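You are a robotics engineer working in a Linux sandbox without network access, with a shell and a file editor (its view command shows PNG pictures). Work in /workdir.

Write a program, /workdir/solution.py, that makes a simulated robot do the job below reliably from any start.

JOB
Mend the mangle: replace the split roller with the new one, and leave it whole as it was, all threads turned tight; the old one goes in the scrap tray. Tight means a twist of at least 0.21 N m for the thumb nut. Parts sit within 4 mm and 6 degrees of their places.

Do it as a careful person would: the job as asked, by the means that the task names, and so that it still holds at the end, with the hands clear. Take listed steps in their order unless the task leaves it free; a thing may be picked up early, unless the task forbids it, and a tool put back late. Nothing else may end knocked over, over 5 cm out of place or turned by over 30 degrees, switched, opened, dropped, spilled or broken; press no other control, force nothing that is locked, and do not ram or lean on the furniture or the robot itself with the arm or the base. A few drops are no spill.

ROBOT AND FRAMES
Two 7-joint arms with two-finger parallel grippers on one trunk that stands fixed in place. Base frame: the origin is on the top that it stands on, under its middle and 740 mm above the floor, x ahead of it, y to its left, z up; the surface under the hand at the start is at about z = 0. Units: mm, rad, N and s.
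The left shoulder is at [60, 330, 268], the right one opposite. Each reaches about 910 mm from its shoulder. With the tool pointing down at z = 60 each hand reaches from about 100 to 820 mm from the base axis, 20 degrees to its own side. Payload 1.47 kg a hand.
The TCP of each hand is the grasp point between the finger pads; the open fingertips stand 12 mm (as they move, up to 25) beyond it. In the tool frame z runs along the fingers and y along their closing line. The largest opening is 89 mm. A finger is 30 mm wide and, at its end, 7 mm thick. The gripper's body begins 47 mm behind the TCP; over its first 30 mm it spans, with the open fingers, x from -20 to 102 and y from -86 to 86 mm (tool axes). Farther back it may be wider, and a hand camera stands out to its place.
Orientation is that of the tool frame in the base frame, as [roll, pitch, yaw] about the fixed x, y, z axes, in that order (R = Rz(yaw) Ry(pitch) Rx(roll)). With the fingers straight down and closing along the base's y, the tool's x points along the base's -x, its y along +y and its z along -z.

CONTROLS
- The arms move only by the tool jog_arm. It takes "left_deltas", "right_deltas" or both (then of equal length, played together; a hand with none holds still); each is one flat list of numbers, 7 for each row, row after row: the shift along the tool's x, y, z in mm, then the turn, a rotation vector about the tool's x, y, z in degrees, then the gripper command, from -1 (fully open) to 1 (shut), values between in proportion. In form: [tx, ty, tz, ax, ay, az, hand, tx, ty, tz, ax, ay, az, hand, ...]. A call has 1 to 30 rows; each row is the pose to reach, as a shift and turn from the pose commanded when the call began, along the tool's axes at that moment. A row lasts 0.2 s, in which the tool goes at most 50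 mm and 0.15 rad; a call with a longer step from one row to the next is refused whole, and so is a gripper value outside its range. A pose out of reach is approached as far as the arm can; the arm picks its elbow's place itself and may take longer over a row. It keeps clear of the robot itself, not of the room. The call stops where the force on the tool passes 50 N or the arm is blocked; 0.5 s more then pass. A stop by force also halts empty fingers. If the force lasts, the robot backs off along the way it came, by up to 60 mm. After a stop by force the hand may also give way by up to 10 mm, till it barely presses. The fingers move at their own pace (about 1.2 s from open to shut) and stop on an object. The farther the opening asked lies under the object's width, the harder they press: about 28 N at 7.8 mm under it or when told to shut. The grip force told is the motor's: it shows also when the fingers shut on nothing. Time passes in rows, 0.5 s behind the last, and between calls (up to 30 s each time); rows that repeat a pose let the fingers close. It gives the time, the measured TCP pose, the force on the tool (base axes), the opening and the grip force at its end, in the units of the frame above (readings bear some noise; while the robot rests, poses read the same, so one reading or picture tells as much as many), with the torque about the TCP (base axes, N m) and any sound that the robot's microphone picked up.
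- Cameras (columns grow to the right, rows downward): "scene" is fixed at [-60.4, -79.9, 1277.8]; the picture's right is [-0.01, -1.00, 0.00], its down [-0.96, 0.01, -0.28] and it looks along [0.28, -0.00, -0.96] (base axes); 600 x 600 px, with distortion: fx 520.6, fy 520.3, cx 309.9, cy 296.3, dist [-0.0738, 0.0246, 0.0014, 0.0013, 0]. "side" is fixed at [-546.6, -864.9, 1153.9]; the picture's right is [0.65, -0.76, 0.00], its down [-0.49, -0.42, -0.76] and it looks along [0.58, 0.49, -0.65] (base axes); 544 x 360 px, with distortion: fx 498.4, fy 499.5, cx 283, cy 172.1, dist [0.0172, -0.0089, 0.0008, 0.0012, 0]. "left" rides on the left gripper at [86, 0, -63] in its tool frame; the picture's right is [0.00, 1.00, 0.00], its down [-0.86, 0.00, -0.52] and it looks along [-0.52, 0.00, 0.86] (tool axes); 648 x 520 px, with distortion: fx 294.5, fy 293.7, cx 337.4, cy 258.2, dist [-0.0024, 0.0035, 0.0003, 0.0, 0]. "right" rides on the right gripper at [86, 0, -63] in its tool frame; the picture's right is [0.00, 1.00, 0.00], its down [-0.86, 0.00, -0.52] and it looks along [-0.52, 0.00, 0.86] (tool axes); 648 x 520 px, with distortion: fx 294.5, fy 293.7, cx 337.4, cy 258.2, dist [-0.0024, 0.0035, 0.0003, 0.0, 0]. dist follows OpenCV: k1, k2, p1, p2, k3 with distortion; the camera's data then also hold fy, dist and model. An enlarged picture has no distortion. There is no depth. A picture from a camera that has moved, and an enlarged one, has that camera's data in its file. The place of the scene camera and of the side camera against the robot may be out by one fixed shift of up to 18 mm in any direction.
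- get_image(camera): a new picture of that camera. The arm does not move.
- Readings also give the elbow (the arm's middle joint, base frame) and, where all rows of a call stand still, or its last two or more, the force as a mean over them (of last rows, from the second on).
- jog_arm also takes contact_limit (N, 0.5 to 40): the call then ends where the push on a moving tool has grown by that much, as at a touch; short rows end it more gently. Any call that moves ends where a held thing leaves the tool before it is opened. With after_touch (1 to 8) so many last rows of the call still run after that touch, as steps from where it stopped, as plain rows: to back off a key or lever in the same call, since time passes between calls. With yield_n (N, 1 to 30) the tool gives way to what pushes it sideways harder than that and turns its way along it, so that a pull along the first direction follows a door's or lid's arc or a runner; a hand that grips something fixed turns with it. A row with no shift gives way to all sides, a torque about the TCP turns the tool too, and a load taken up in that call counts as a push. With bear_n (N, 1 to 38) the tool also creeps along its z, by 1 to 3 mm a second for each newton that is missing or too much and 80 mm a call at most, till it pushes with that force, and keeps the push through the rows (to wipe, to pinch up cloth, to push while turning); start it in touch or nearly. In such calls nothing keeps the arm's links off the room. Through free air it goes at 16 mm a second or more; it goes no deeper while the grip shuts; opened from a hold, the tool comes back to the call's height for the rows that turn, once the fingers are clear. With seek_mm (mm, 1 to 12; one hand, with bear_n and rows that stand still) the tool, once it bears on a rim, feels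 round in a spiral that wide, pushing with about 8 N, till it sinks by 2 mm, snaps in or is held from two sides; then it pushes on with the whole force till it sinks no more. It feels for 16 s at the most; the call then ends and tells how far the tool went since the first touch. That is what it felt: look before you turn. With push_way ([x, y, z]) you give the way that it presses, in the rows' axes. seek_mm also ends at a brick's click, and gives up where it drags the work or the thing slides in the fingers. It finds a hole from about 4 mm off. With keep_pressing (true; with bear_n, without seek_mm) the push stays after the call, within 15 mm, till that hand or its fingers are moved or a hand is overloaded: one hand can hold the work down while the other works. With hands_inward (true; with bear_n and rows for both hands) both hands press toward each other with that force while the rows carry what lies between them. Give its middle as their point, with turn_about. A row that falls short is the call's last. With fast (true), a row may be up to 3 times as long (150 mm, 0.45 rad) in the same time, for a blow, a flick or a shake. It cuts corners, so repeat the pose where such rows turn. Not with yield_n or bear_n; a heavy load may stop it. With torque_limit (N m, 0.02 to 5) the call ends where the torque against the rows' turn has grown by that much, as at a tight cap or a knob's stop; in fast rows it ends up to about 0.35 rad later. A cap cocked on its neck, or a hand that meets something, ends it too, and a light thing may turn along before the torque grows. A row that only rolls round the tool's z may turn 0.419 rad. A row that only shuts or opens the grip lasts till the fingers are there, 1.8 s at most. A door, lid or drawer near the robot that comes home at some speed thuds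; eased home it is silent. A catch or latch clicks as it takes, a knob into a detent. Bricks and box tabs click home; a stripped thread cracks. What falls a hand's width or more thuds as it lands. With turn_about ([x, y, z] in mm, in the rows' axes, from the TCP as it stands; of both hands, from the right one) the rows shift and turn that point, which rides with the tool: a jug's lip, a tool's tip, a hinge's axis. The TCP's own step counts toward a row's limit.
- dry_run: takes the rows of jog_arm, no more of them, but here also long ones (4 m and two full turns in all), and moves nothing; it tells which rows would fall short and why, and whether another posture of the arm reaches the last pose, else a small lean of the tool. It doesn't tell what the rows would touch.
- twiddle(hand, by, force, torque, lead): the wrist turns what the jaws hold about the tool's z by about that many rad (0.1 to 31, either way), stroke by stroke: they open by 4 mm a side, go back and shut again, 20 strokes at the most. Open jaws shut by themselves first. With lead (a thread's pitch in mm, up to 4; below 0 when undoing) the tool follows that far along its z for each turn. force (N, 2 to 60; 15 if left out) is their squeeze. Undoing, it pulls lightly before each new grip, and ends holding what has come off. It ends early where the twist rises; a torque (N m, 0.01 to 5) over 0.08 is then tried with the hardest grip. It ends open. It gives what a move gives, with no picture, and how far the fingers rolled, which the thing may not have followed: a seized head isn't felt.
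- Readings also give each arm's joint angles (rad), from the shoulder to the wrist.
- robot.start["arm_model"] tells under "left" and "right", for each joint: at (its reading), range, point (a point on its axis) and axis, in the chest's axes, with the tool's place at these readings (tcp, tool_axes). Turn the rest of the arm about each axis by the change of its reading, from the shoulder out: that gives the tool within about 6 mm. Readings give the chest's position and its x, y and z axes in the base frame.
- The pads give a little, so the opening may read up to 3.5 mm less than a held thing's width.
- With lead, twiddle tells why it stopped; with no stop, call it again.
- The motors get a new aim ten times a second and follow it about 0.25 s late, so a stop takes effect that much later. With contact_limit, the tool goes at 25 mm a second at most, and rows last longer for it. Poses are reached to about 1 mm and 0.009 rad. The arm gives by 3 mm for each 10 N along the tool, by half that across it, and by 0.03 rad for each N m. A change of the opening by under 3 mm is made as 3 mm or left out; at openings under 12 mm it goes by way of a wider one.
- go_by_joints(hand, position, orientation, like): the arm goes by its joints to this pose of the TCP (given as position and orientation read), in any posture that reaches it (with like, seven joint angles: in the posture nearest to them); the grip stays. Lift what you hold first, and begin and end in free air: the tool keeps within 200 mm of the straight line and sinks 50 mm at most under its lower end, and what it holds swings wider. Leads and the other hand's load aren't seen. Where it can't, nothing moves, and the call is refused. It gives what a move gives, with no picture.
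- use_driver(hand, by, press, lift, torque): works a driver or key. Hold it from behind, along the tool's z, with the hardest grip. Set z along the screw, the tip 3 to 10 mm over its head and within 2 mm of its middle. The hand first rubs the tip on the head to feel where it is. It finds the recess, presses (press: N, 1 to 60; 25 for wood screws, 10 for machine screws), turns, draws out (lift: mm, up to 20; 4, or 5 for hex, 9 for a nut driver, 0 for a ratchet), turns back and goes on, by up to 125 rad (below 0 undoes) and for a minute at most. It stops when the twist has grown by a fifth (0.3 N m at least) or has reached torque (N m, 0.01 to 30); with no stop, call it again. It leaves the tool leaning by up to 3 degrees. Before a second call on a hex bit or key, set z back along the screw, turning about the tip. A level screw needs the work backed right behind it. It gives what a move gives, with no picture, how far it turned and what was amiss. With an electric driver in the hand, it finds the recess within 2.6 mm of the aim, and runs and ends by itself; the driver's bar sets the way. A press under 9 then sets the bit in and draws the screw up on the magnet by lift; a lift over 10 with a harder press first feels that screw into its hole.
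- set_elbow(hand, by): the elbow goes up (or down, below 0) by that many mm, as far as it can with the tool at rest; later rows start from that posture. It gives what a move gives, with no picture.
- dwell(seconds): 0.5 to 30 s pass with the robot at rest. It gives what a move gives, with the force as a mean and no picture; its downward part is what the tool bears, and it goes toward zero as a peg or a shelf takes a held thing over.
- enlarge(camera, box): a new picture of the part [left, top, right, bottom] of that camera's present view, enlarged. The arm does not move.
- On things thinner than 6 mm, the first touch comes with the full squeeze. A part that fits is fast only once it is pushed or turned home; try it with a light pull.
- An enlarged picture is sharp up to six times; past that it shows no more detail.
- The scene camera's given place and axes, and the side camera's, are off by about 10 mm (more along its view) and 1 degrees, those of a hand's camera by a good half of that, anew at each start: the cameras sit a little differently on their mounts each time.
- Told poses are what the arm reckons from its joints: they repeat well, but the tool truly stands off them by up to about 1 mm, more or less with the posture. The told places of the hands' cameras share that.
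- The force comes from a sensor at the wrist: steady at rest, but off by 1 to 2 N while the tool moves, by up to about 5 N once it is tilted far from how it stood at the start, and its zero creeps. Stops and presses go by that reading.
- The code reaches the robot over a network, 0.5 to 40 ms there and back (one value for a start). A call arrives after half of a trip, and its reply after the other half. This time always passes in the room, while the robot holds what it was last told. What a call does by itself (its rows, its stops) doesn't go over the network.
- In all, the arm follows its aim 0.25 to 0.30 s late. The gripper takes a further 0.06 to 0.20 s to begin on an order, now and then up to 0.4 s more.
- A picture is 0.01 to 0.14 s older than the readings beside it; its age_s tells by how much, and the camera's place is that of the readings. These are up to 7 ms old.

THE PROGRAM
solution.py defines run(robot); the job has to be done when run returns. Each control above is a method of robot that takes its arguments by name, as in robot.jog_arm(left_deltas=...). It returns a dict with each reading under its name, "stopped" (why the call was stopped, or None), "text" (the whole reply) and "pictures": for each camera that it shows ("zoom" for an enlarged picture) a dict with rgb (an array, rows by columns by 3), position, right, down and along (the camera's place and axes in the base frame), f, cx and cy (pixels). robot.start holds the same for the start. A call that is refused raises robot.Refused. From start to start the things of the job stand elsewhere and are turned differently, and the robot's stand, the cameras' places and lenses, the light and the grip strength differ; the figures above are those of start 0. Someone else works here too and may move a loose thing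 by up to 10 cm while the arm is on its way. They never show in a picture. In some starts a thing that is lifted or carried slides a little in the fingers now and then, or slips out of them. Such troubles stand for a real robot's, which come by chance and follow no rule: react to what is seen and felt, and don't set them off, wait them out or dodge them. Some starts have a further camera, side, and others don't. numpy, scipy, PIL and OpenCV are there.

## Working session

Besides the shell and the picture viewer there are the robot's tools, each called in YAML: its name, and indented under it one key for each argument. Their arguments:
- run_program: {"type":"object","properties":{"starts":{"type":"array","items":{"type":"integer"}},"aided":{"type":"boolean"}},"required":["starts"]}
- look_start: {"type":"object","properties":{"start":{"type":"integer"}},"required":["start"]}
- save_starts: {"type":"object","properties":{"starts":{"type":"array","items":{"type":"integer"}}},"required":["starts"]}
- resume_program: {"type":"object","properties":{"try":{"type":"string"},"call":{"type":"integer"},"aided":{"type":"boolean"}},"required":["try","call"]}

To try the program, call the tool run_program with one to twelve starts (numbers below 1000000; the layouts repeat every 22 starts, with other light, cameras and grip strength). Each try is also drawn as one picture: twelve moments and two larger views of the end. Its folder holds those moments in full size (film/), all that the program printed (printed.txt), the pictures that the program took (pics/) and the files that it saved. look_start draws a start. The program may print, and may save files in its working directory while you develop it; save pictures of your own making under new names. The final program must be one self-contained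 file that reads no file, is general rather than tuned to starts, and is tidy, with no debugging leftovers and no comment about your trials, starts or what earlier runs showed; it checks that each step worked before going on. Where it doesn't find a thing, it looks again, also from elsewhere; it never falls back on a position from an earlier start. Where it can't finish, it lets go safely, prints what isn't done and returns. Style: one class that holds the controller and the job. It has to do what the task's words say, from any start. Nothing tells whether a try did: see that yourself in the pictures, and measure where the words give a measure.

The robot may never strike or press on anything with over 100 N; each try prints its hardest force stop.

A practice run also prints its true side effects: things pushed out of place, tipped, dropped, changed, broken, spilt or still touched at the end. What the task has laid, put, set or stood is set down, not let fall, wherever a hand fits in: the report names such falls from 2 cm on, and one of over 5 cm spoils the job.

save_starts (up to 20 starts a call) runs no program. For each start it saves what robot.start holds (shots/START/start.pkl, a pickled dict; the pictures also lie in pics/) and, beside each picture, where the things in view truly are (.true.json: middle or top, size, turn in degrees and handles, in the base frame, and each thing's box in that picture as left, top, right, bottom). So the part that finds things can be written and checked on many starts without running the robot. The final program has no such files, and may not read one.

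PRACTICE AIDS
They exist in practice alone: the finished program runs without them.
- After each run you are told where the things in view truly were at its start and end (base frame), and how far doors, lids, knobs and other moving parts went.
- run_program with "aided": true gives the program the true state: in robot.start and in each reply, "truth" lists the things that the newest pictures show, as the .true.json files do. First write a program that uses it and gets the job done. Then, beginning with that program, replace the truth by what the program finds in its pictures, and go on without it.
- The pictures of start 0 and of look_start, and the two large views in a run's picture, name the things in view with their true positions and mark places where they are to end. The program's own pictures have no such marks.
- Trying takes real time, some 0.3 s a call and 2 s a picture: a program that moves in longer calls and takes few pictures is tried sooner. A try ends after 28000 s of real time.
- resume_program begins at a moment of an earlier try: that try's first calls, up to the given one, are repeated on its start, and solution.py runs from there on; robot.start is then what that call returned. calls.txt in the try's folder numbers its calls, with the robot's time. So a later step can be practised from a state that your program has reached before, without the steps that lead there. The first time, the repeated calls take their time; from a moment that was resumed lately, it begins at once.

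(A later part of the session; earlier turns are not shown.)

```bash
cd /workdir; sed -n 440,886p src/60_mender.py
```

```text
                best, slid = fit, best is not None
        part.lost = best.share < 0.5
        if not part.lost:
            part.pose, part.held = best.pose, inverse(tool) @ best.pose
            part.gripped = part.held if slid else part.gripped

    def survey(self):
        """Find the things, calibrate both hand cameras on the mangle and map the bare table."""
        views = [self.view(hand, self.robot.start) for hand in HANDS]
        for hand in sorted(HANDS, key=lambda hand: -abs(self.tool(hand)[1, 3])):
            self.step_aside(hand)
        views += [self.look(hand) for hand in HANDS]
        self.seek(self.frame, views)
        for hand in HANDS[::-1] if self.frame.pose[1, 3] > 0 else HANDS:
            tried, good = [], 0
            while good < 3:
                view = self.look_at(moved(self.frame.pose, (0, 0, 150)), [hand], tried) if len(tried) < 7 else None
                if view is None:
                    raise RuntimeError(f"the {hand} camera can't be calibrated on the mangle")
                tried.append(view)
                good += self.measure_mangle(view) is not None
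            views += tried
        for view in views:
            view.pose = view.tool @ self.mounts[view.hand]
        self.bare = self.bare_in(views)
        self.find(self.leaflet, views)
        self.seek(self.tray, views)
        self.seek(self.new, views)
        self.rest.pose = upright(*self.new.pose[:2, 3], 0, heading(self.new.pose))
        self.find(self.rest, views, 200)

    # ------------------------------------------------------------------------------ taking and putting

    def free_places(self, part, hand, rest):
        """Poses in which a part can rest on the table with room round it, with their costs."""
        free = self.bare.astype(np.uint8)
        origin = self.grid[0, 0, :2]
        for thing in self.things:
            if thing.pose is not None and thing is not part and not thing.seated:
                corners = moved(thing.pose, list(itertools.product(*np.c_[thing.kind.boxes[:, 0].min(0), thing.kind.boxes[:, 1].max(0)])))
                outline = cv2.convexHull(np.rint((corners[:, :2] - origin) / 6).astype(np.int32))
                cv2.fillConvexPoly(free, outline, 0)
                cv2.polylines(free, [outline], True, 0, 13 if corners[:, 2].max() > 100 else 1)
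        room = cv2.distanceTransform(free, cv2.DIST_L2, 5) * 6
        spots = self.grid[::4, ::4][room[::4, ::4] > 45]
        spine = np.linspace(-120, 120, 7) if is_long(part.kind) else np.zeros(1)
        reach = np.linalg.norm(spots[:, :2] - self.arms[hand].shoulder[:2], axis=1)
        far = np.linalg.norm(spots[:, :2] - moved(self.frame.pose, part.seat[:3, 3])[:2], axis=1)
        base = far / 110 + (np.maximum(reach - 540, 0) + np.maximum(260 - reach, 0) + np.maximum(160 - spots[:, 0], 0)) / 15
        places = []
        for yaw in heading(self.frame.pose) + np.arange(12) * 30 * DEG:
            cells = np.rint((spots[:, None, :2] + np.outer(spine, (math.cos(yaw), math.sin(yaw))) - origin) / 6).astype(int)
            cells = np.clip(cells, 0, np.array(room.shape[::-1]) - 1)
            costs = base + 2 * crowding(room[cells[..., 1], cells[..., 0]].min(1) - 30 - part.kind.width / 2, 45)
            for _ in range(4):
                if len(costs) and np.isfinite(costs.min()):
                    spot = spots[costs.argmin()]
                    places.append((upright(*spot[:2], 0, yaw) @ rest, costs.min()))
                    costs = np.where(np.linalg.norm(spots - spot, axis=1) < 90, np.inf, costs)
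        return places

    def endings(self, part, place, hand, grip, start):
        """Where a hand can put a part that it holds with a grip, as (cost, part's pose, height to hover at), best first."""
        kind, rest = part.kind, best_rest(part.kind, grip)
        if place is None:
            ends = self.free_places(part, hand, rest)
        else:
            seat = place.pose @ (part.seat if place is self.frame else TRAY_SEAT)
            ends = [(pose, 0.0) for pose in same_seats(kind, seat)]
        if not ends:
            return []
        hover = 60 if place is None else 130 if place is self.tray else hover_height(kind) - part.seat[2, 3]
        chains = [[raised(pose @ grip, by) for by in (4 * (place is None), 25, hover)] for pose, _ in ends]
        if place is None and tilt(rest) > 0.1:
            next_grip = righting_grips(kind, rest)[0][0]
            chains = [[backed(pose @ next_grip, 10), *chain] for chain, (pose, _) in zip(chains, ends)]
        costs = self.handiness(hand, chains, kind.width + 12, part)
        found = [(cost + extra + travel_time(start, chain[-1]), pose, hover)
                 for cost, chain, (pose, extra) in zip(costs, chains, ends) if np.isfinite(cost)]
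        return sorted(found, key=lambda ending: ending[0])

    def turning_cost(self, part, hand):
        """About the seconds that a hand loses in changing its grip while it turns a nut."""
        grip = grips_of(NUT, False)[0][0]
        chains = [[pose @ grip] for pose in same_seats(NUT, self.frame.pose @ part.seat)]
        return 150 / (np.isfinite(self.handiness(hand, chains, NUT.width + 10, part)).sum() + 0.1)

    def takings(self, part, place):
        """The ways to take a part, best first. Those that aren't direct can only bring it to the table."""
        kind, toppled, found = part.kind, len(part.kind.rests) > 1 and tilt(part.pose) > 0.5, []
        lift = hover_height(kind) - part.seat[2, 3] if part.seated else 60
        for tilted, hand in itertools.product((False,) if toppled else (False, True), HANDS):
            if hand == HANDS[0] and any(taking.direct and taking.cost < 40 for taking in found):
                break
            grips = righting_grips(kind, part.pose) if toppled else grips_of(kind, tilted)
            poses = [(part.pose, 0)] if toppled else same_poses(kind, part.pose, tilted)
            options = [(index, pose @ grip, cost + extra) for index, (grip, cost) in enumerate(grips) for pose, extra in poses]
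            chains = [[backed(tool, 80), backed(tool, 25), tool, raised(tool, lift)] for _, tool, _ in options]
            costs = self.handiness(hand, chains, kind.width + 12, part) + [cost for _, _, cost in options]
            if kind is NUT and not toppled and (part.seated or place is self.frame):
                costs += self.turning_cost(part, hand)
            onward = {}
            for number in np.argsort(costs)[:min(16, np.isfinite(costs).sum())]:
                (index, tool, _), chain = options[number], chains[number]
                if index not in onward:
                    ends = [] if toppled and kind is not SPRING else self.endings(part, place, hand, grips[index][0], chain[-1])
                    onward[index] = (ends or self.endings(part, None, hand, grips[index][0], chain[-1]), bool(ends))
                ends, direct = onward[index]
                if ends:
                    found.append(Record(cost=costs[number] + self.start_cost(hand, chain[0]) + ends[0][0] + 40 * (not direct), hand=hand,
                                        grip=inverse(part.pose) @ tool, held=inverse(grips[index][0]), chain=chain, lift=lift, direct=direct))
        return sorted(found, key=lambda taking: taking.cost)

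    def approach(self, part, place):
        """Bring a hand over a part and look at it. Gives the way to take it, and the tool's pose for that."""
        for _ in range(4):
            for taking in self.takings(part, place)[:6]:
                hand, chain = taking.hand, taking.chain
                self.openings[hand] = part.kind.width + 12
                peeks = [chain[0] @ shift(x=60 - part.kind.along)] * (is_long(part.kind) and not part.seated)
                if any(self.go(hand, start, chain, part) for start in (*peeks, chain[0])):
                    break
                self.shunned.append((hand, chain[0]))
            else:
                self.seek(self.frame if part.seated else part, [])
                continue
            planned, seen = part.pose, self.measure(part, self.look(hand))
            if seen is not None and is_near(part.kind, planned, seen, 15, 0.2):
                tool = aligned(part.kind, seen, planned) @ taking.grip
                if self.in_reach(hand, self.rows_to(hand, [backed(tool, 30), tool, raised(tool, taking.lift)])):
                    return taking, tool
                self.shunned.append((hand, chain[0]))
        raise RuntimeError(f"no hand gets to the {part.name}")

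    def has_stayed(self, part, view):
        """Whether a view shows a loose part where it was seen last."""
        before, others = part.pose, self.shapes_but(part)[1]
        if fit_pose([view], part.form, before, [1.5, 1.5, 1, 0.01, 0.01, 0.02], others=others).share > 0.65:
            return True
        return self.find(part, [view], 150) and is_near(part.kind, before, part.pose, 5, 0.12)

    def take(self, part, place):
        """Grip a part and lift it clear. Tells whether it can go to the place with that grip."""
        taking, tool = self.approach(part, place)
        hand, kind = taking.hand, part.kind
        over = backed(tool, kind.depth + 14 + kind.boxes[:, 1, 2].max() - kind.pinch)
        self.move(hand, backed(tool, 70), over)
        if self.move(hand, tool, step=5, contact_limit=5) and gap(self.tool(hand), tool)[0] > 2.5:
            raise RuntimeError(f"the fingers met something on their way to the {part.name}")
        if not part.seated and not self.has_stayed(part, self.look(hand)):
            raise RuntimeError(f"the {part.name} isn't between the fingers")
        free = self.force(hand)
        self.grip(hand, 0)
        if not -4.5 < self.reply[hand + "_width"] - kind.width < 2.5:
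            raise RuntimeError(f"the fingers missed the {part.name}")
        part.hand, part.gripped, part.held = hand, taking.held, taking.held
        if part.seated:
            self.give_way(hand, free)
            if kind is NUT:
                self.unscrew(part)
            self.draw_out(part)
        else:
            self.rise(hand, taking.lift, step=20)
        return taking.direct

    def draw_out(self, part):
        """Lift a part out of the mangle, gently while it is guided."""
        hand, kind = part.hand, part.kind
        part.seated = False
        self.check_load(hand)
        for _ in range(4):
            if not self.rise(hand, max(1, kind.entry + 5 - part.pose[2, 3]), step=5, contact_limit=kind.weight + 8):
                self.rise(hand, hover_height(kind) - part.pose[2, 3], step=25)
                return
            self.move(hand, shift(*np.clip(0.17 * self.force(hand)[:2], -1.5, 1.5), -1) @ self.aims[hand])
        raise RuntimeError(f"the {part.name} sticks in the mangle")

    def peeks(self, part, hover, place):
        """Poses at or beside a hover pose from which the camera sees a place past a held part, best first."""
        def cost(tool):
            view = Record(**vars(self.last_view))
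            view.pose = tool @ self.mounts[part.hand]
            view.covers = [(finger_shape(part.kind.width), tool), (part.kind.form, tool @ part.held)]
            count = len(visible_edges(view, place.kind.form, place.pose).index)
            return travel_time(self.tool(part.hand), tool) + 2 * travel_time(tool, hover) + max(0, 250 - count) / 10

        offsets = [(0, 0, 0)] * (not is_long(part.kind)) + list(itertools.product((-85, 35, 155), (-170, -75, 75, 170), (0, 60)))
        return sorted((shift(*moved(turn(z=heading(hover)), offset)) @ hover for offset in offsets), key=cost)[:8]

    def carry(self, part, place):
        """Bring a held part near its place and look at both. Gives the part's pose there, as the picture shows it."""
        hand = part.hand
        for _ in range(4):
            grip = inverse(part.held)
            for _, end, hover in self.endings(part, place, hand, grip, self.tool(hand))[:8]:
                chain = [raised(end @ grip, hover), end @ grip]
                if any(self.go(hand, start, chain, part) for start in (self.peeks(part, chain[0], place) if place else chain[:1])):
                    break
            else:
                raise RuntimeError(f"the {hand} hand finds no way with the {part.name}")
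            view = self.look(hand)
            self.measure_load(part, view)
            if place is not None:
                if part.lost:
                    raise RuntimeError(f"the {part.name} doesn't lie in the fingers as it should")
                planned, seen = place.pose, self.measure(place, view)
                if seen is None or gap(planned, seen)[0] > 15 or gap(planned, seen)[1] > 0.1:
                    continue
                end = seen @ inverse(planned) @ end
            if gap(grip, inverse(part.held))[1] < 0.1:
                return end, hover
        raise RuntimeError(f"the {part.name} can't be aimed at its place")

    def let_go(self, part):
        """Open the fingers and draw them back."""
        hand, part.hand = part.hand, None
        self.grip(hand, part.kind.width + 12)
        self.move(hand, backed(self.aims[hand], 12), backed(self.aims[hand], 80), step=35)

    def set_down(self, part, place):
        """Set a held part down on the table or in the tray."""
        hand = part.hand
        end, hover = self.carry(part, place)
        goal = end @ inverse(part.held)
        doubt = 25 * part.lost
        self.move(hand, raised(goal, hover), raised(goal, (36 if place else 12) + doubt), step=30)
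        height = self.lower(hand, goal, 6, 3)
        if height is None or height > 3.5 + doubt:
            self.move(hand, raised(goal, hover), step=25)
            self.bare &= np.linalg.norm(self.grid - end[:3, 3] * (1, 1, 0), axis=2) > (0 if place else 40)
            raise RuntimeError(f"the {part.name} found no even ground")
        self.let_go(part)
        part.pose = end
        if place is self.tray:
            view = self.look(hand)
            if self.measure(part, view) is not None and (np.abs(moved(inverse(place.pose), part.pose[:3, 3])) > (22, 34, 34)).any():
                raise RuntimeError(f"the {part.name} doesn't lie in the tray")

    def refit(self, part):
        """Put a held part into its seat in the mangle, and look whether it sits. Where it catches, try beside."""
        hand, kind = part.hand, part.kind
        for attempt, (x, y) in enumerate(((0, 0), (0, 0), (1, 0), (-1, 0), (0, 1), (0, -1), (0, 0), (1.5, 1), (-1.5, -1))):
            if attempt % 5 == 1 or attempt == 0:
                end = self.carry(part, self.frame)[0]
            else:
                self.measure_load(part, self.look(hand))
            if self.feel_in(part, end @ shift(x * kind.play, y * kind.play) @ inverse(part.held)):
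                break
            self.draw_out(part)
        else:
            raise RuntimeError(f"the {part.name} won't go into its seat")
        part.seated = part.refitted = True
        if kind is NUT:
            self.screw_on(part)
        self.let_go(part)
        self.put_mangle(self.frame.pose)
        self.check_seat(part, self.look(hand))

    def feel_in(self, part, goal):
        """Lower a part into its seat, or a nut onto the start of its thread. Where it rubs or catches on the way, it
        goes on from a little beside. Tells whether it got there."""
        hand, kind = part.hand, part.kind
        entry = kind.entry - part.seat[2, 3]
        self.move(hand, raised(goal, hover_height(kind) - part.seat[2, 3]))
        self.move(hand, raised(goal, entry + 3), step=15)
        goal, free = raised(goal, THREAD_TURNS * THREAD_PITCH * (kind is NUT)), self.force(hand)
        before, height, nudges = np.inf, self.lower(hand, goal, 3.5, 4), [(0.6, 0), (-0.6, 0), (0, 0.6), (0, -0.6)]
        while height is not None and height > 2 and kind is not NUT:
            aside = np.clip(0.2 * (self.force(hand) - free), -0.7, 0.7) * (1, 1, 0)
            if height > before - 2:
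                if height > entry - 5 or not nudges:
                    break
                aside += self.frame.pose[:3, :2] @ nudges.pop(0)
            tool = self.tool(hand)
            goal = upright(*tool[:2, 3] + aside[:2], goal[2, 3], heading(tool @ inverse(goal))) @ shift(*-goal[:3, 3]) @ goal
            self.move(hand, raised(goal, height + 1))
            before, height = height, self.lower(hand, goal, 4.5, 8)
        if kind is NUT and height is not None and height > 2:
            self.jog(hand, [[0] * 7], bear_n=6, seek_mm=3)
            height = self.tool(hand)[2, 3] - goal[2, 3]
        return height is not None and height < 2

    def sits(self, part, view, seat):
        """Whether a view shows a part in a seat, and not beside it."""
        others = self.shapes_but(part)[1]
        close, loose = (fit_pose([view], part.kind.form, seat, spread, seat, others)
                        for spread in ([1.5, 1.5, 0.5, 0.004, 0.004, 0.015], [3, 3, 4, 0.03, 0.03, 0.03]))
        return close.share > 0.5 and (is_near(part.kind, seat, loose.pose, 3.6, 5 * DEG) or loose.share < close.share + 0.1)

    def check_seat(self, part, view):
        seat = self.measure(part, view)
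        if seat is not None and not self.sits(part, view, seat):
            raise RuntimeError(f"the {part.name} doesn't sit in its place")

    # ---------------------------------------------------------------------------------------- nuts

    def swing(self, part):
        """How far the hand that holds a nut can roll either way from where it is."""
        hand, arm, limits = part.hand, self.arms[part.hand], []
        for way in (-1, 1):
            rolls = way * 0.2 * np.arange(1, 30)
            angles, reached = follow(arm, self.angles(hand), [[self.tool(hand) @ turn(z=roll) for roll in rolls]])
            at_hand, at_arm = self.clearance(hand, angles, NUT.width + 10, part)
            count = int(np.cumprod(reached & (at_hand > 0) & (at_arm > 0)).sum())
            while count and not self.in_reach(hand, [[0, 0, 0, 0, 0, roll, NUT.width + 10] for roll in rolls[:count]]):
                count = max(0, count - 2)
            limits.append(rolls[count - 1] if count else 0.0)
        if limits[1] - limits[0] < 0.7:
            raise RuntimeError(f"the {hand} hand has no room to turn the {part.name}")
        excess = max(0.0, limits[1] - limits[0] - 5.8)
        return limits[0] * (1 - excess / (excess + 5.8)), limits[1] * (1 - excess / (excess + 5.8))

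    def stroke(self, hand, back, forth, sink=0.0, **limit):
        """Let go of a nut and roll back, if back isn't 0; then grip it and roll forth, sinking along its thread."""
        def shares(roll):
            count = math.ceil(abs(roll) / 0.417)
            return np.arange(1, count + 1) / max(count, 1)

        rows = [[0, 0, 0, 0, 0, back * share, NUT.width + 10] for share in (0, *shares(back))] if back else []
        rows += [[0, 0, sink * share, 0, 0, back + forth * share, 0] for share in (0, *shares(forth))]
        return self.jog(hand, rows, **limit)

    def unscrew(self, part):
        """Turn a gripped nut off its thread."""
        hand = part.hand
        low, high = self.swing(part)
        roll = turns = 0.0
        while turns < THREAD_TURNS + 3:
            angle = min(high - low, 2 * math.pi * max(0.4, THREAD_TURNS + 0.2 - turns))
            self.stroke(hand, high - roll, -angle, -angle / (2 * math.pi) * THREAD_PITCH * (turns < THREAD_TURNS))
            roll, turns = high - angle, turns + angle / (2 * math.pi)
            if turns > THREAD_TURNS:
                height = self.tool(hand)[2, 3]
                if not self.jog(hand, [[0, 0, -by, 0, 0, 0, 0] for by in (1, 2, 3, 4)], contact_limit=5):
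                    return
                self.jog(hand, [[0, 0, self.tool(hand)[2, 3] - height + 1, 0, 0, 0, 0]])
        raise RuntimeError(f"the {part.name} won't come off its thread")

    def screw_on(self, part):
        """Turn a nut that stands on the start of its thread down, and tighten it."""
        hand = part.hand
        low, high = self.swing(part)
        middle = heading(self.tool(hand)) - (low + high) / 2

        def rolled():
            return (low + high) / 2 + wrapped(middle - heading(self.tool(hand)))

        start = turns = 0.0
        while turns < THREAD_TURNS + 4:
            sink = (high - start) / (2 * math.pi) * THREAD_PITCH * (turns < THREAD_TURNS)
            resists = self.stroke(hand, start and start - rolled(), high - start, sink, torque_limit=0.1)
            turns, start = turns + max(0.5, rolled() - start) / (2 * math.pi), low
            if resists and self.tighten(hand, max(-1.0, low - rolled())):
                if turns < THREAD_TURNS - 2:
                    raise RuntimeError(f"the {part.name} jams on its thread")
                return
        raise RuntimeError(f"the {part.name} turns without coming tight")

    def tighten(self, hand, back):
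        """Roll back for a fresh grip on a nut, and turn it on in small steps. Tells whether it holds against the twist."""
        self.jog(hand, [[0, 0, 0, 0, 0, back * share / 3, NUT.width + 10] for share in range(4)])
        slack, twist = self.reply[hand + "_ft_torque"][2], 0.0
        self.grip(hand, 0)
        for _ in range(9):
            if self.jog(hand, [[0, 0, 0, 0, 0, roll, 0] for roll in (0.035, 0.07)], torque_limit=WANTED_TWIST):
                return True
            twist = max(twist, slack - self.reply[hand + "_ft_torque"][2])
            if twist > WANTED_TWIST:
                break
        return twist > TIGHT_TWIST + 0.03

    # ----------------------------------------------------------------------------------------- job

    def back_off(self, part):
        """After a step that failed: leave a seated part where it is, and lift a hand that is among the things."""
        if part.hand and part.seated:
            self.let_go(part)
        for hand in HANDS:
            if self.aims[hand][2, 3] < 330:
                if not self.load(hand):
                    self.grip(hand, max(self.openings[hand], part.kind.width + 12))
                lifts = [(raised if self.load(hand) else backed)(self.aims[hand], by) for by in (25, 50, 75)]
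                if self.in_reach(hand, self.rows_to(hand, lifts)):
                    self.drive(hand, lifts)

    def lies_free(self, part):
        """Whether a part lies where it is in the way of no other thing."""
        points = moved(part.pose, part.form.corners)
        return all(room_to_boxes(points, np.zeros(len(points)), thing.kind.boxes, thing.pose).min() > 25
                   for thing in self.things if thing is not part and thing.pose is not None)

    def bring(self, part, place):
        """Bring a part into the mangle, into the tray or, with no place, onto the table."""
        failed = False
        for _ in range(9):
            try:
                if failed:
                    failed = False
                    self.back_off(part)
                if part.lost and not part.hand:
                    self.seek(part, [])
                    if place is None and self.lies_free(part):
                        return
                direct = part.hand is None and self.take(part, place)
                if direct and place is self.frame:
                    self.refit(part)
                else:
                    self.set_down(part, place if direct else None)
                if direct or place is None:
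                    return
            except RuntimeError as snag:
                print(f"Trying again: {snag}.")
                failed = True
        raise RuntimeError(f"the {part.name} couldn't be brought to its place")

    def mend(self):
        steps = [(part, None, "take off the " + part.name) for part in self.stack]
        steps += [(self.old, self.tray, "scrap the split roller"), (self.new, self.frame, "put in the new roller")]
        steps += [(part, self.frame, "put back the " + part.name) for part in self.stack[::-1]]
        try:
            self.survey()
            while steps:
                self.bring(*steps[0][:2])
                print(f"Done: {steps.pop(0)[2]}.")
        except (RuntimeError, self.robot.Refused) as snag:
            print(f"Stopped: {snag}. Not done: {', '.join(step[2] for step in steps)}.")
        self.finish()

    def finish(self):
        """Leave nothing in the hands, and take them clear of the work."""
        for part in self.things:
            try:
                if part.hand:
                    self.back_off(part)
                if part.hand:
                    self.bring(part, None)
            except (RuntimeError, self.robot.Refused) as snag:
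                print(f"The {part.name} couldn't be set down: {snag}.")
        for hand in HANDS:
            try:
                self.step_aside(hand)
            except (RuntimeError, self.robot.Refused) as snag:
                print(f"The {hand} hand isn't aside: {snag}.")


def run(robot):
    Mender(robot).mend()
```

```bash
cd /workdir; cat dev/log.py; cat dev/build.py; cat dev/lg.sh; cat dev/sweep.sh; python3 dev/build.py log; wc solution.py
```

```text
import pickle, sys, time, traceback
np.set_printoptions(precision=2, suppress=True, linewidth=250)
LOG = open("log.txt", "w", buffering=1)
FITS, REPLIES, STATES, NOW = [], [], {}, Record(n=0, pic=0, cpu=time.process_time(), total=0.0, mender=None, tries=0)
KINDS = dict(FRAME=FRAME, NUT=NUT, BAR=BAR, SPRING=SPRING, BLOCK=BLOCK, ROLLER=ROLLER, TRAY=TRAY, REST=REST, LEAFLET=LEAFLET)
CAM = shift(86.25, 0, -63.2) @ turn(z=math.pi / 2) @ turn(x=-31.12 * DEG)
_print = print
def print(*a):
    _print(f"[{NOW.n}]", *a); _print("#####", *a, file=LOG)
    if str(a[0]).startswith("Trying"):
        NOW.tries += 1
        if NOW.tries > 7: raise KeyError("too many tries")
def note(*a): _print("     ", *a, file=LOG)
def callers(n=3):
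    return ">".join([f.name for f in traceback.extract_stack()[:-2] if f.name not in ("jog", "drive", "<module>", "run", "mend", "call", "<genexpr>", "wrapped_", "found_")][-n:])
def brief(pose):
    e = Rotation.from_matrix(pose[:3, :3]).as_euler("xyz", degrees=True)
    return "(%.1f %.1f %.1f | %.1f %.1f %.1f)" % (*pose[:3, 3], *e)
def state_of(m):
    d = {k: v for k, v in m.__dict__.items() if k in ("openings", "mounts", "doubt", "shunned", "waiting", "arms", "aims")}
    d["bare"] = np.packbits(m.bare)
    d["things"] = [{k: v for k, v in t.__dict__.items() if k not in ("kind", "form")} for t in m.things]
    return pickle.dumps(d)
class Logged:
    def __init__(self, robot):
        self.r, self.start, self.Refused = robot, robot.start, robot.Refused
        REPLIES.append({k: v for k, v in robot.start.items() if k != "pictures"})
        for p in robot.start.get("pictures", {}).values(): p["call"] = NOW.n
    def __getattr__(self, name):
        def call(**kw):
            cpu = time.process_time() - NOW.cpu; NOW.total += cpu
            hand = kw.get("hand") or kw.get("camera") or ("left" if "left_deltas" in kw else "right")
            if NOW.mender is not None and (name == "get_image" or "contact_limit" in kw or True): STATES[NOW.n] = state_of(NOW.mender)
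            NOW.n += 1
            if NOW.mender is not None and NOW.mender.reply.get("t", 0) - self.start.get("t", 0) > 1100: raise KeyError("too long")
            try: r = getattr(self.r, name)(**kw)
            except self.Refused as e:
                note("REFUSED", name, e); raise
            REPLIES.append({**{k: v for k, v in r.items() if k not in ("pictures",)}, "name": name, "kw": kw})
            for p in r.get("pictures", {}).values(): p["call"] = NOW.n
            rows = np.array(kw.get(hand + "_deltas", [])).reshape(-1, 7)
            extra = {k: v for k, v in kw.items() if "limit" in k or k in ("bear_n", "seek_mm", "yield_n")}
            if name == "dry_run": s = f"{len(rows)} rows " + ("SHORT " + r["text"][:300].replace("\n", "|") if "fall short" in r["text"] else "ok")
            elif name == "get_image":
                s = ""
            else:
                o = np.degrees(r[hand + "_orientation"])
                s = (f"{len(rows)}r {rows[-1, :6].round(1).tolist()} " if len(rows) else "") + f"{extra or ''} -> {r[hand + '_position']} ({o[0] % 360 - 180:.1f} {o[1]:.1f} {o[2]:.1f}) F{r.get(hand + '_mean force', r[hand + '_force'])} T{r[hand + '_ft_torque']} w{r[hand + '_width']} {str(r['stopped'] or '').replace('stopped in row ', 'STOP ')[:(7 if 'as much as was asked' in str(r['stopped']) else 400)]}"
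                odd = [l for l in r.get("text", "").split("\n") if not l.startswith(("t:", "left", "right", "chest", "stops so")) and l.strip() and not r["stopped"] and name != "get_image"]
                if odd: s += " TEXT " + "|".join(odd)[:400]
            _print(f"{NOW.n} t{r.get('t', 0):.0f}" + (f" cpu{cpu:.1f}" if cpu > 0.5 else ""), hand[0].upper(), name[:4], callers(2), s, file=LOG)
            if name == "get_image" and "truth" in r: note("truth", [(t["name"][-6:], *t.get("centre", t.get("top")), t["yaw"]) for t in r["truth"] if t["name"][-5:] not in ("scrap",) and "crank" not in t["name"]])
            NOW.cpu = time.process_time()
            return r
        return call
_view_of, _fit_pose = view_of, fit_pose
def view_of(picture):
    view = _view_of(picture); view.call = picture.get("call"); view.picture = {k: v for k, v in picture.items() if k != "rgb"}
    return view
def fit_pose(views, form, pose, spread, pivot=None, others=(), sweep=True):
    fit = _fit_pose(views, form, pose, spread, pivot, others, sweep)
    name = next((k for k, kind in KINDS.items() if kind.form.solids[0].radius == form.solids[0].radius), "?")
    six = six_of(inverse(pose) @ fit.pose)
    if callers(1) != "fitted": note("fit", callers(1), name, [v.call for v in views], brief(fit.pose), "moved", six[:3], six[3:] / DEG, "share %.2f n %d" % (fit.share, fit.count))
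    edges = [visible_edges(v, form, fit.pose, others) for v in views]
    FITS.append(dict(n=NOW.n, name=name, who=callers(1), guess=pose, pose=fit.pose, share=fit.share, count=fit.count, spread=spread, pivot=pivot,
                     views=[(v.call, v.hand, v.pose, e.pixels.astype(np.float32), e.outline) for v, e in zip(views, edges)]))
    return fit
_mm = Mender.measure_mangle
def wrapped_(self, view):
    seen = _mm(self, view)
    six = six_of(inverse(CAM) @ self.mounts[view.hand])
    note("mangle", brief(self.frame.pose), "seen", None if seen is None else brief(seen), "mount", six[:3], six[3:] / DEG)
    return seen
Mender.measure_mangle = wrapped_
_find = Mender.find
def found_(self, thing, views, radius=None):
    first, before = len(FITS), thing.pose
    ok = _find(self, thing, views, radius)
    note("find", thing.name, ok, radius, [v.call for v in views][-3:], brief(thing.pose) if ok else "", "was", None if before is None else brief(before), "shares", sorted({round(float(f["share"]), 2) for f in FITS[first:]})[::-1][:3])
    return ok
Mender.find = found_
def restore(m, blob):
    d = pickle.loads(blob)
    m.bare = np.unpackbits(d.pop("bare"))[:m.bare.size].reshape(m.bare.shape) > 0
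    for t, s in zip(m.things, d.pop("things")): t.__dict__.update(s)
    m.__dict__.update(d)
def body(m): m.mend()
def run(robot):
    try:
        NOW.mender = Mender(Logged(robot))
        body(NOW.mender)
    except Exception:
        print(traceback.format_exc())
    finally:
        print("cpu %.0f t %s" % (NOW.total, NOW.mender.reply.get("t")))
        pickle.dump(dict(fits=FITS, replies=REPLIES, states=STATES), open("record.pkl", "wb"))
import glob,sys
s=''.join(open(f).read().rstrip('\n')+'\n\n\n' for f in sorted(glob.glob('/workdir/src/*.py'))).rstrip('\n')+'\n'
open('/workdir/dev/plain.py','w').write(s)
for f in sys.argv[1:]: s+='\n\n'+open(f'/workdir/dev/{f}.py').read()
open('/workdir/solution.py','w').write(s)
#!/bin/bash
# lg.sh TRY FROM TO [grep -v pattern]
awk -v a=$2 -v b=$3 '/^[0-9]+ /{n=$1} n>=a && n<=b' $(ls $1/log.txt /workdir/runs/$1*/log.txt 2>/dev/null) | grep -v "truth\|dry_\|get_ \|fit fitted${4:+\|$4}" | sed -E 's/jog_ //; s/\[[-0-9., ]*\] (.*)->/\1->/; s/contact_limit/cl/; s/torque_limit/tl/; s/, /,/g; s/ +/ /g' | cut -c1-${W:-170}
#!/bin/bash
# usage: sweep.sh name "starts" [mock args]
n=$1; st=($2); shift; shift
cp /workdir/dev/plain.py /tmp/plain_$n.py
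export PLAIN=/tmp/plain_$n.py OMP_NUM_THREADS=1 PYTHONWARNINGS=ignore
a=(); b=()
for i in "${!st[@]}"; do if (( i % 2 )); then b+=(${st[$i]}); else a+=(${st[$i]}); fi; done
python3 /workdir/dev/mock.py ${a[@]} "$@" > /tmp/sw_${n}_a.txt 2>&1 &
python3 /workdir/dev/mock.py ${b[@]} "$@" > /tmp/sw_${n}_b.txt 2>&1
wait
cat /tmp/sw_${n}_a.txt /tmp/sw_${n}_b.txt
 1797 11912 98271 solution.py
```

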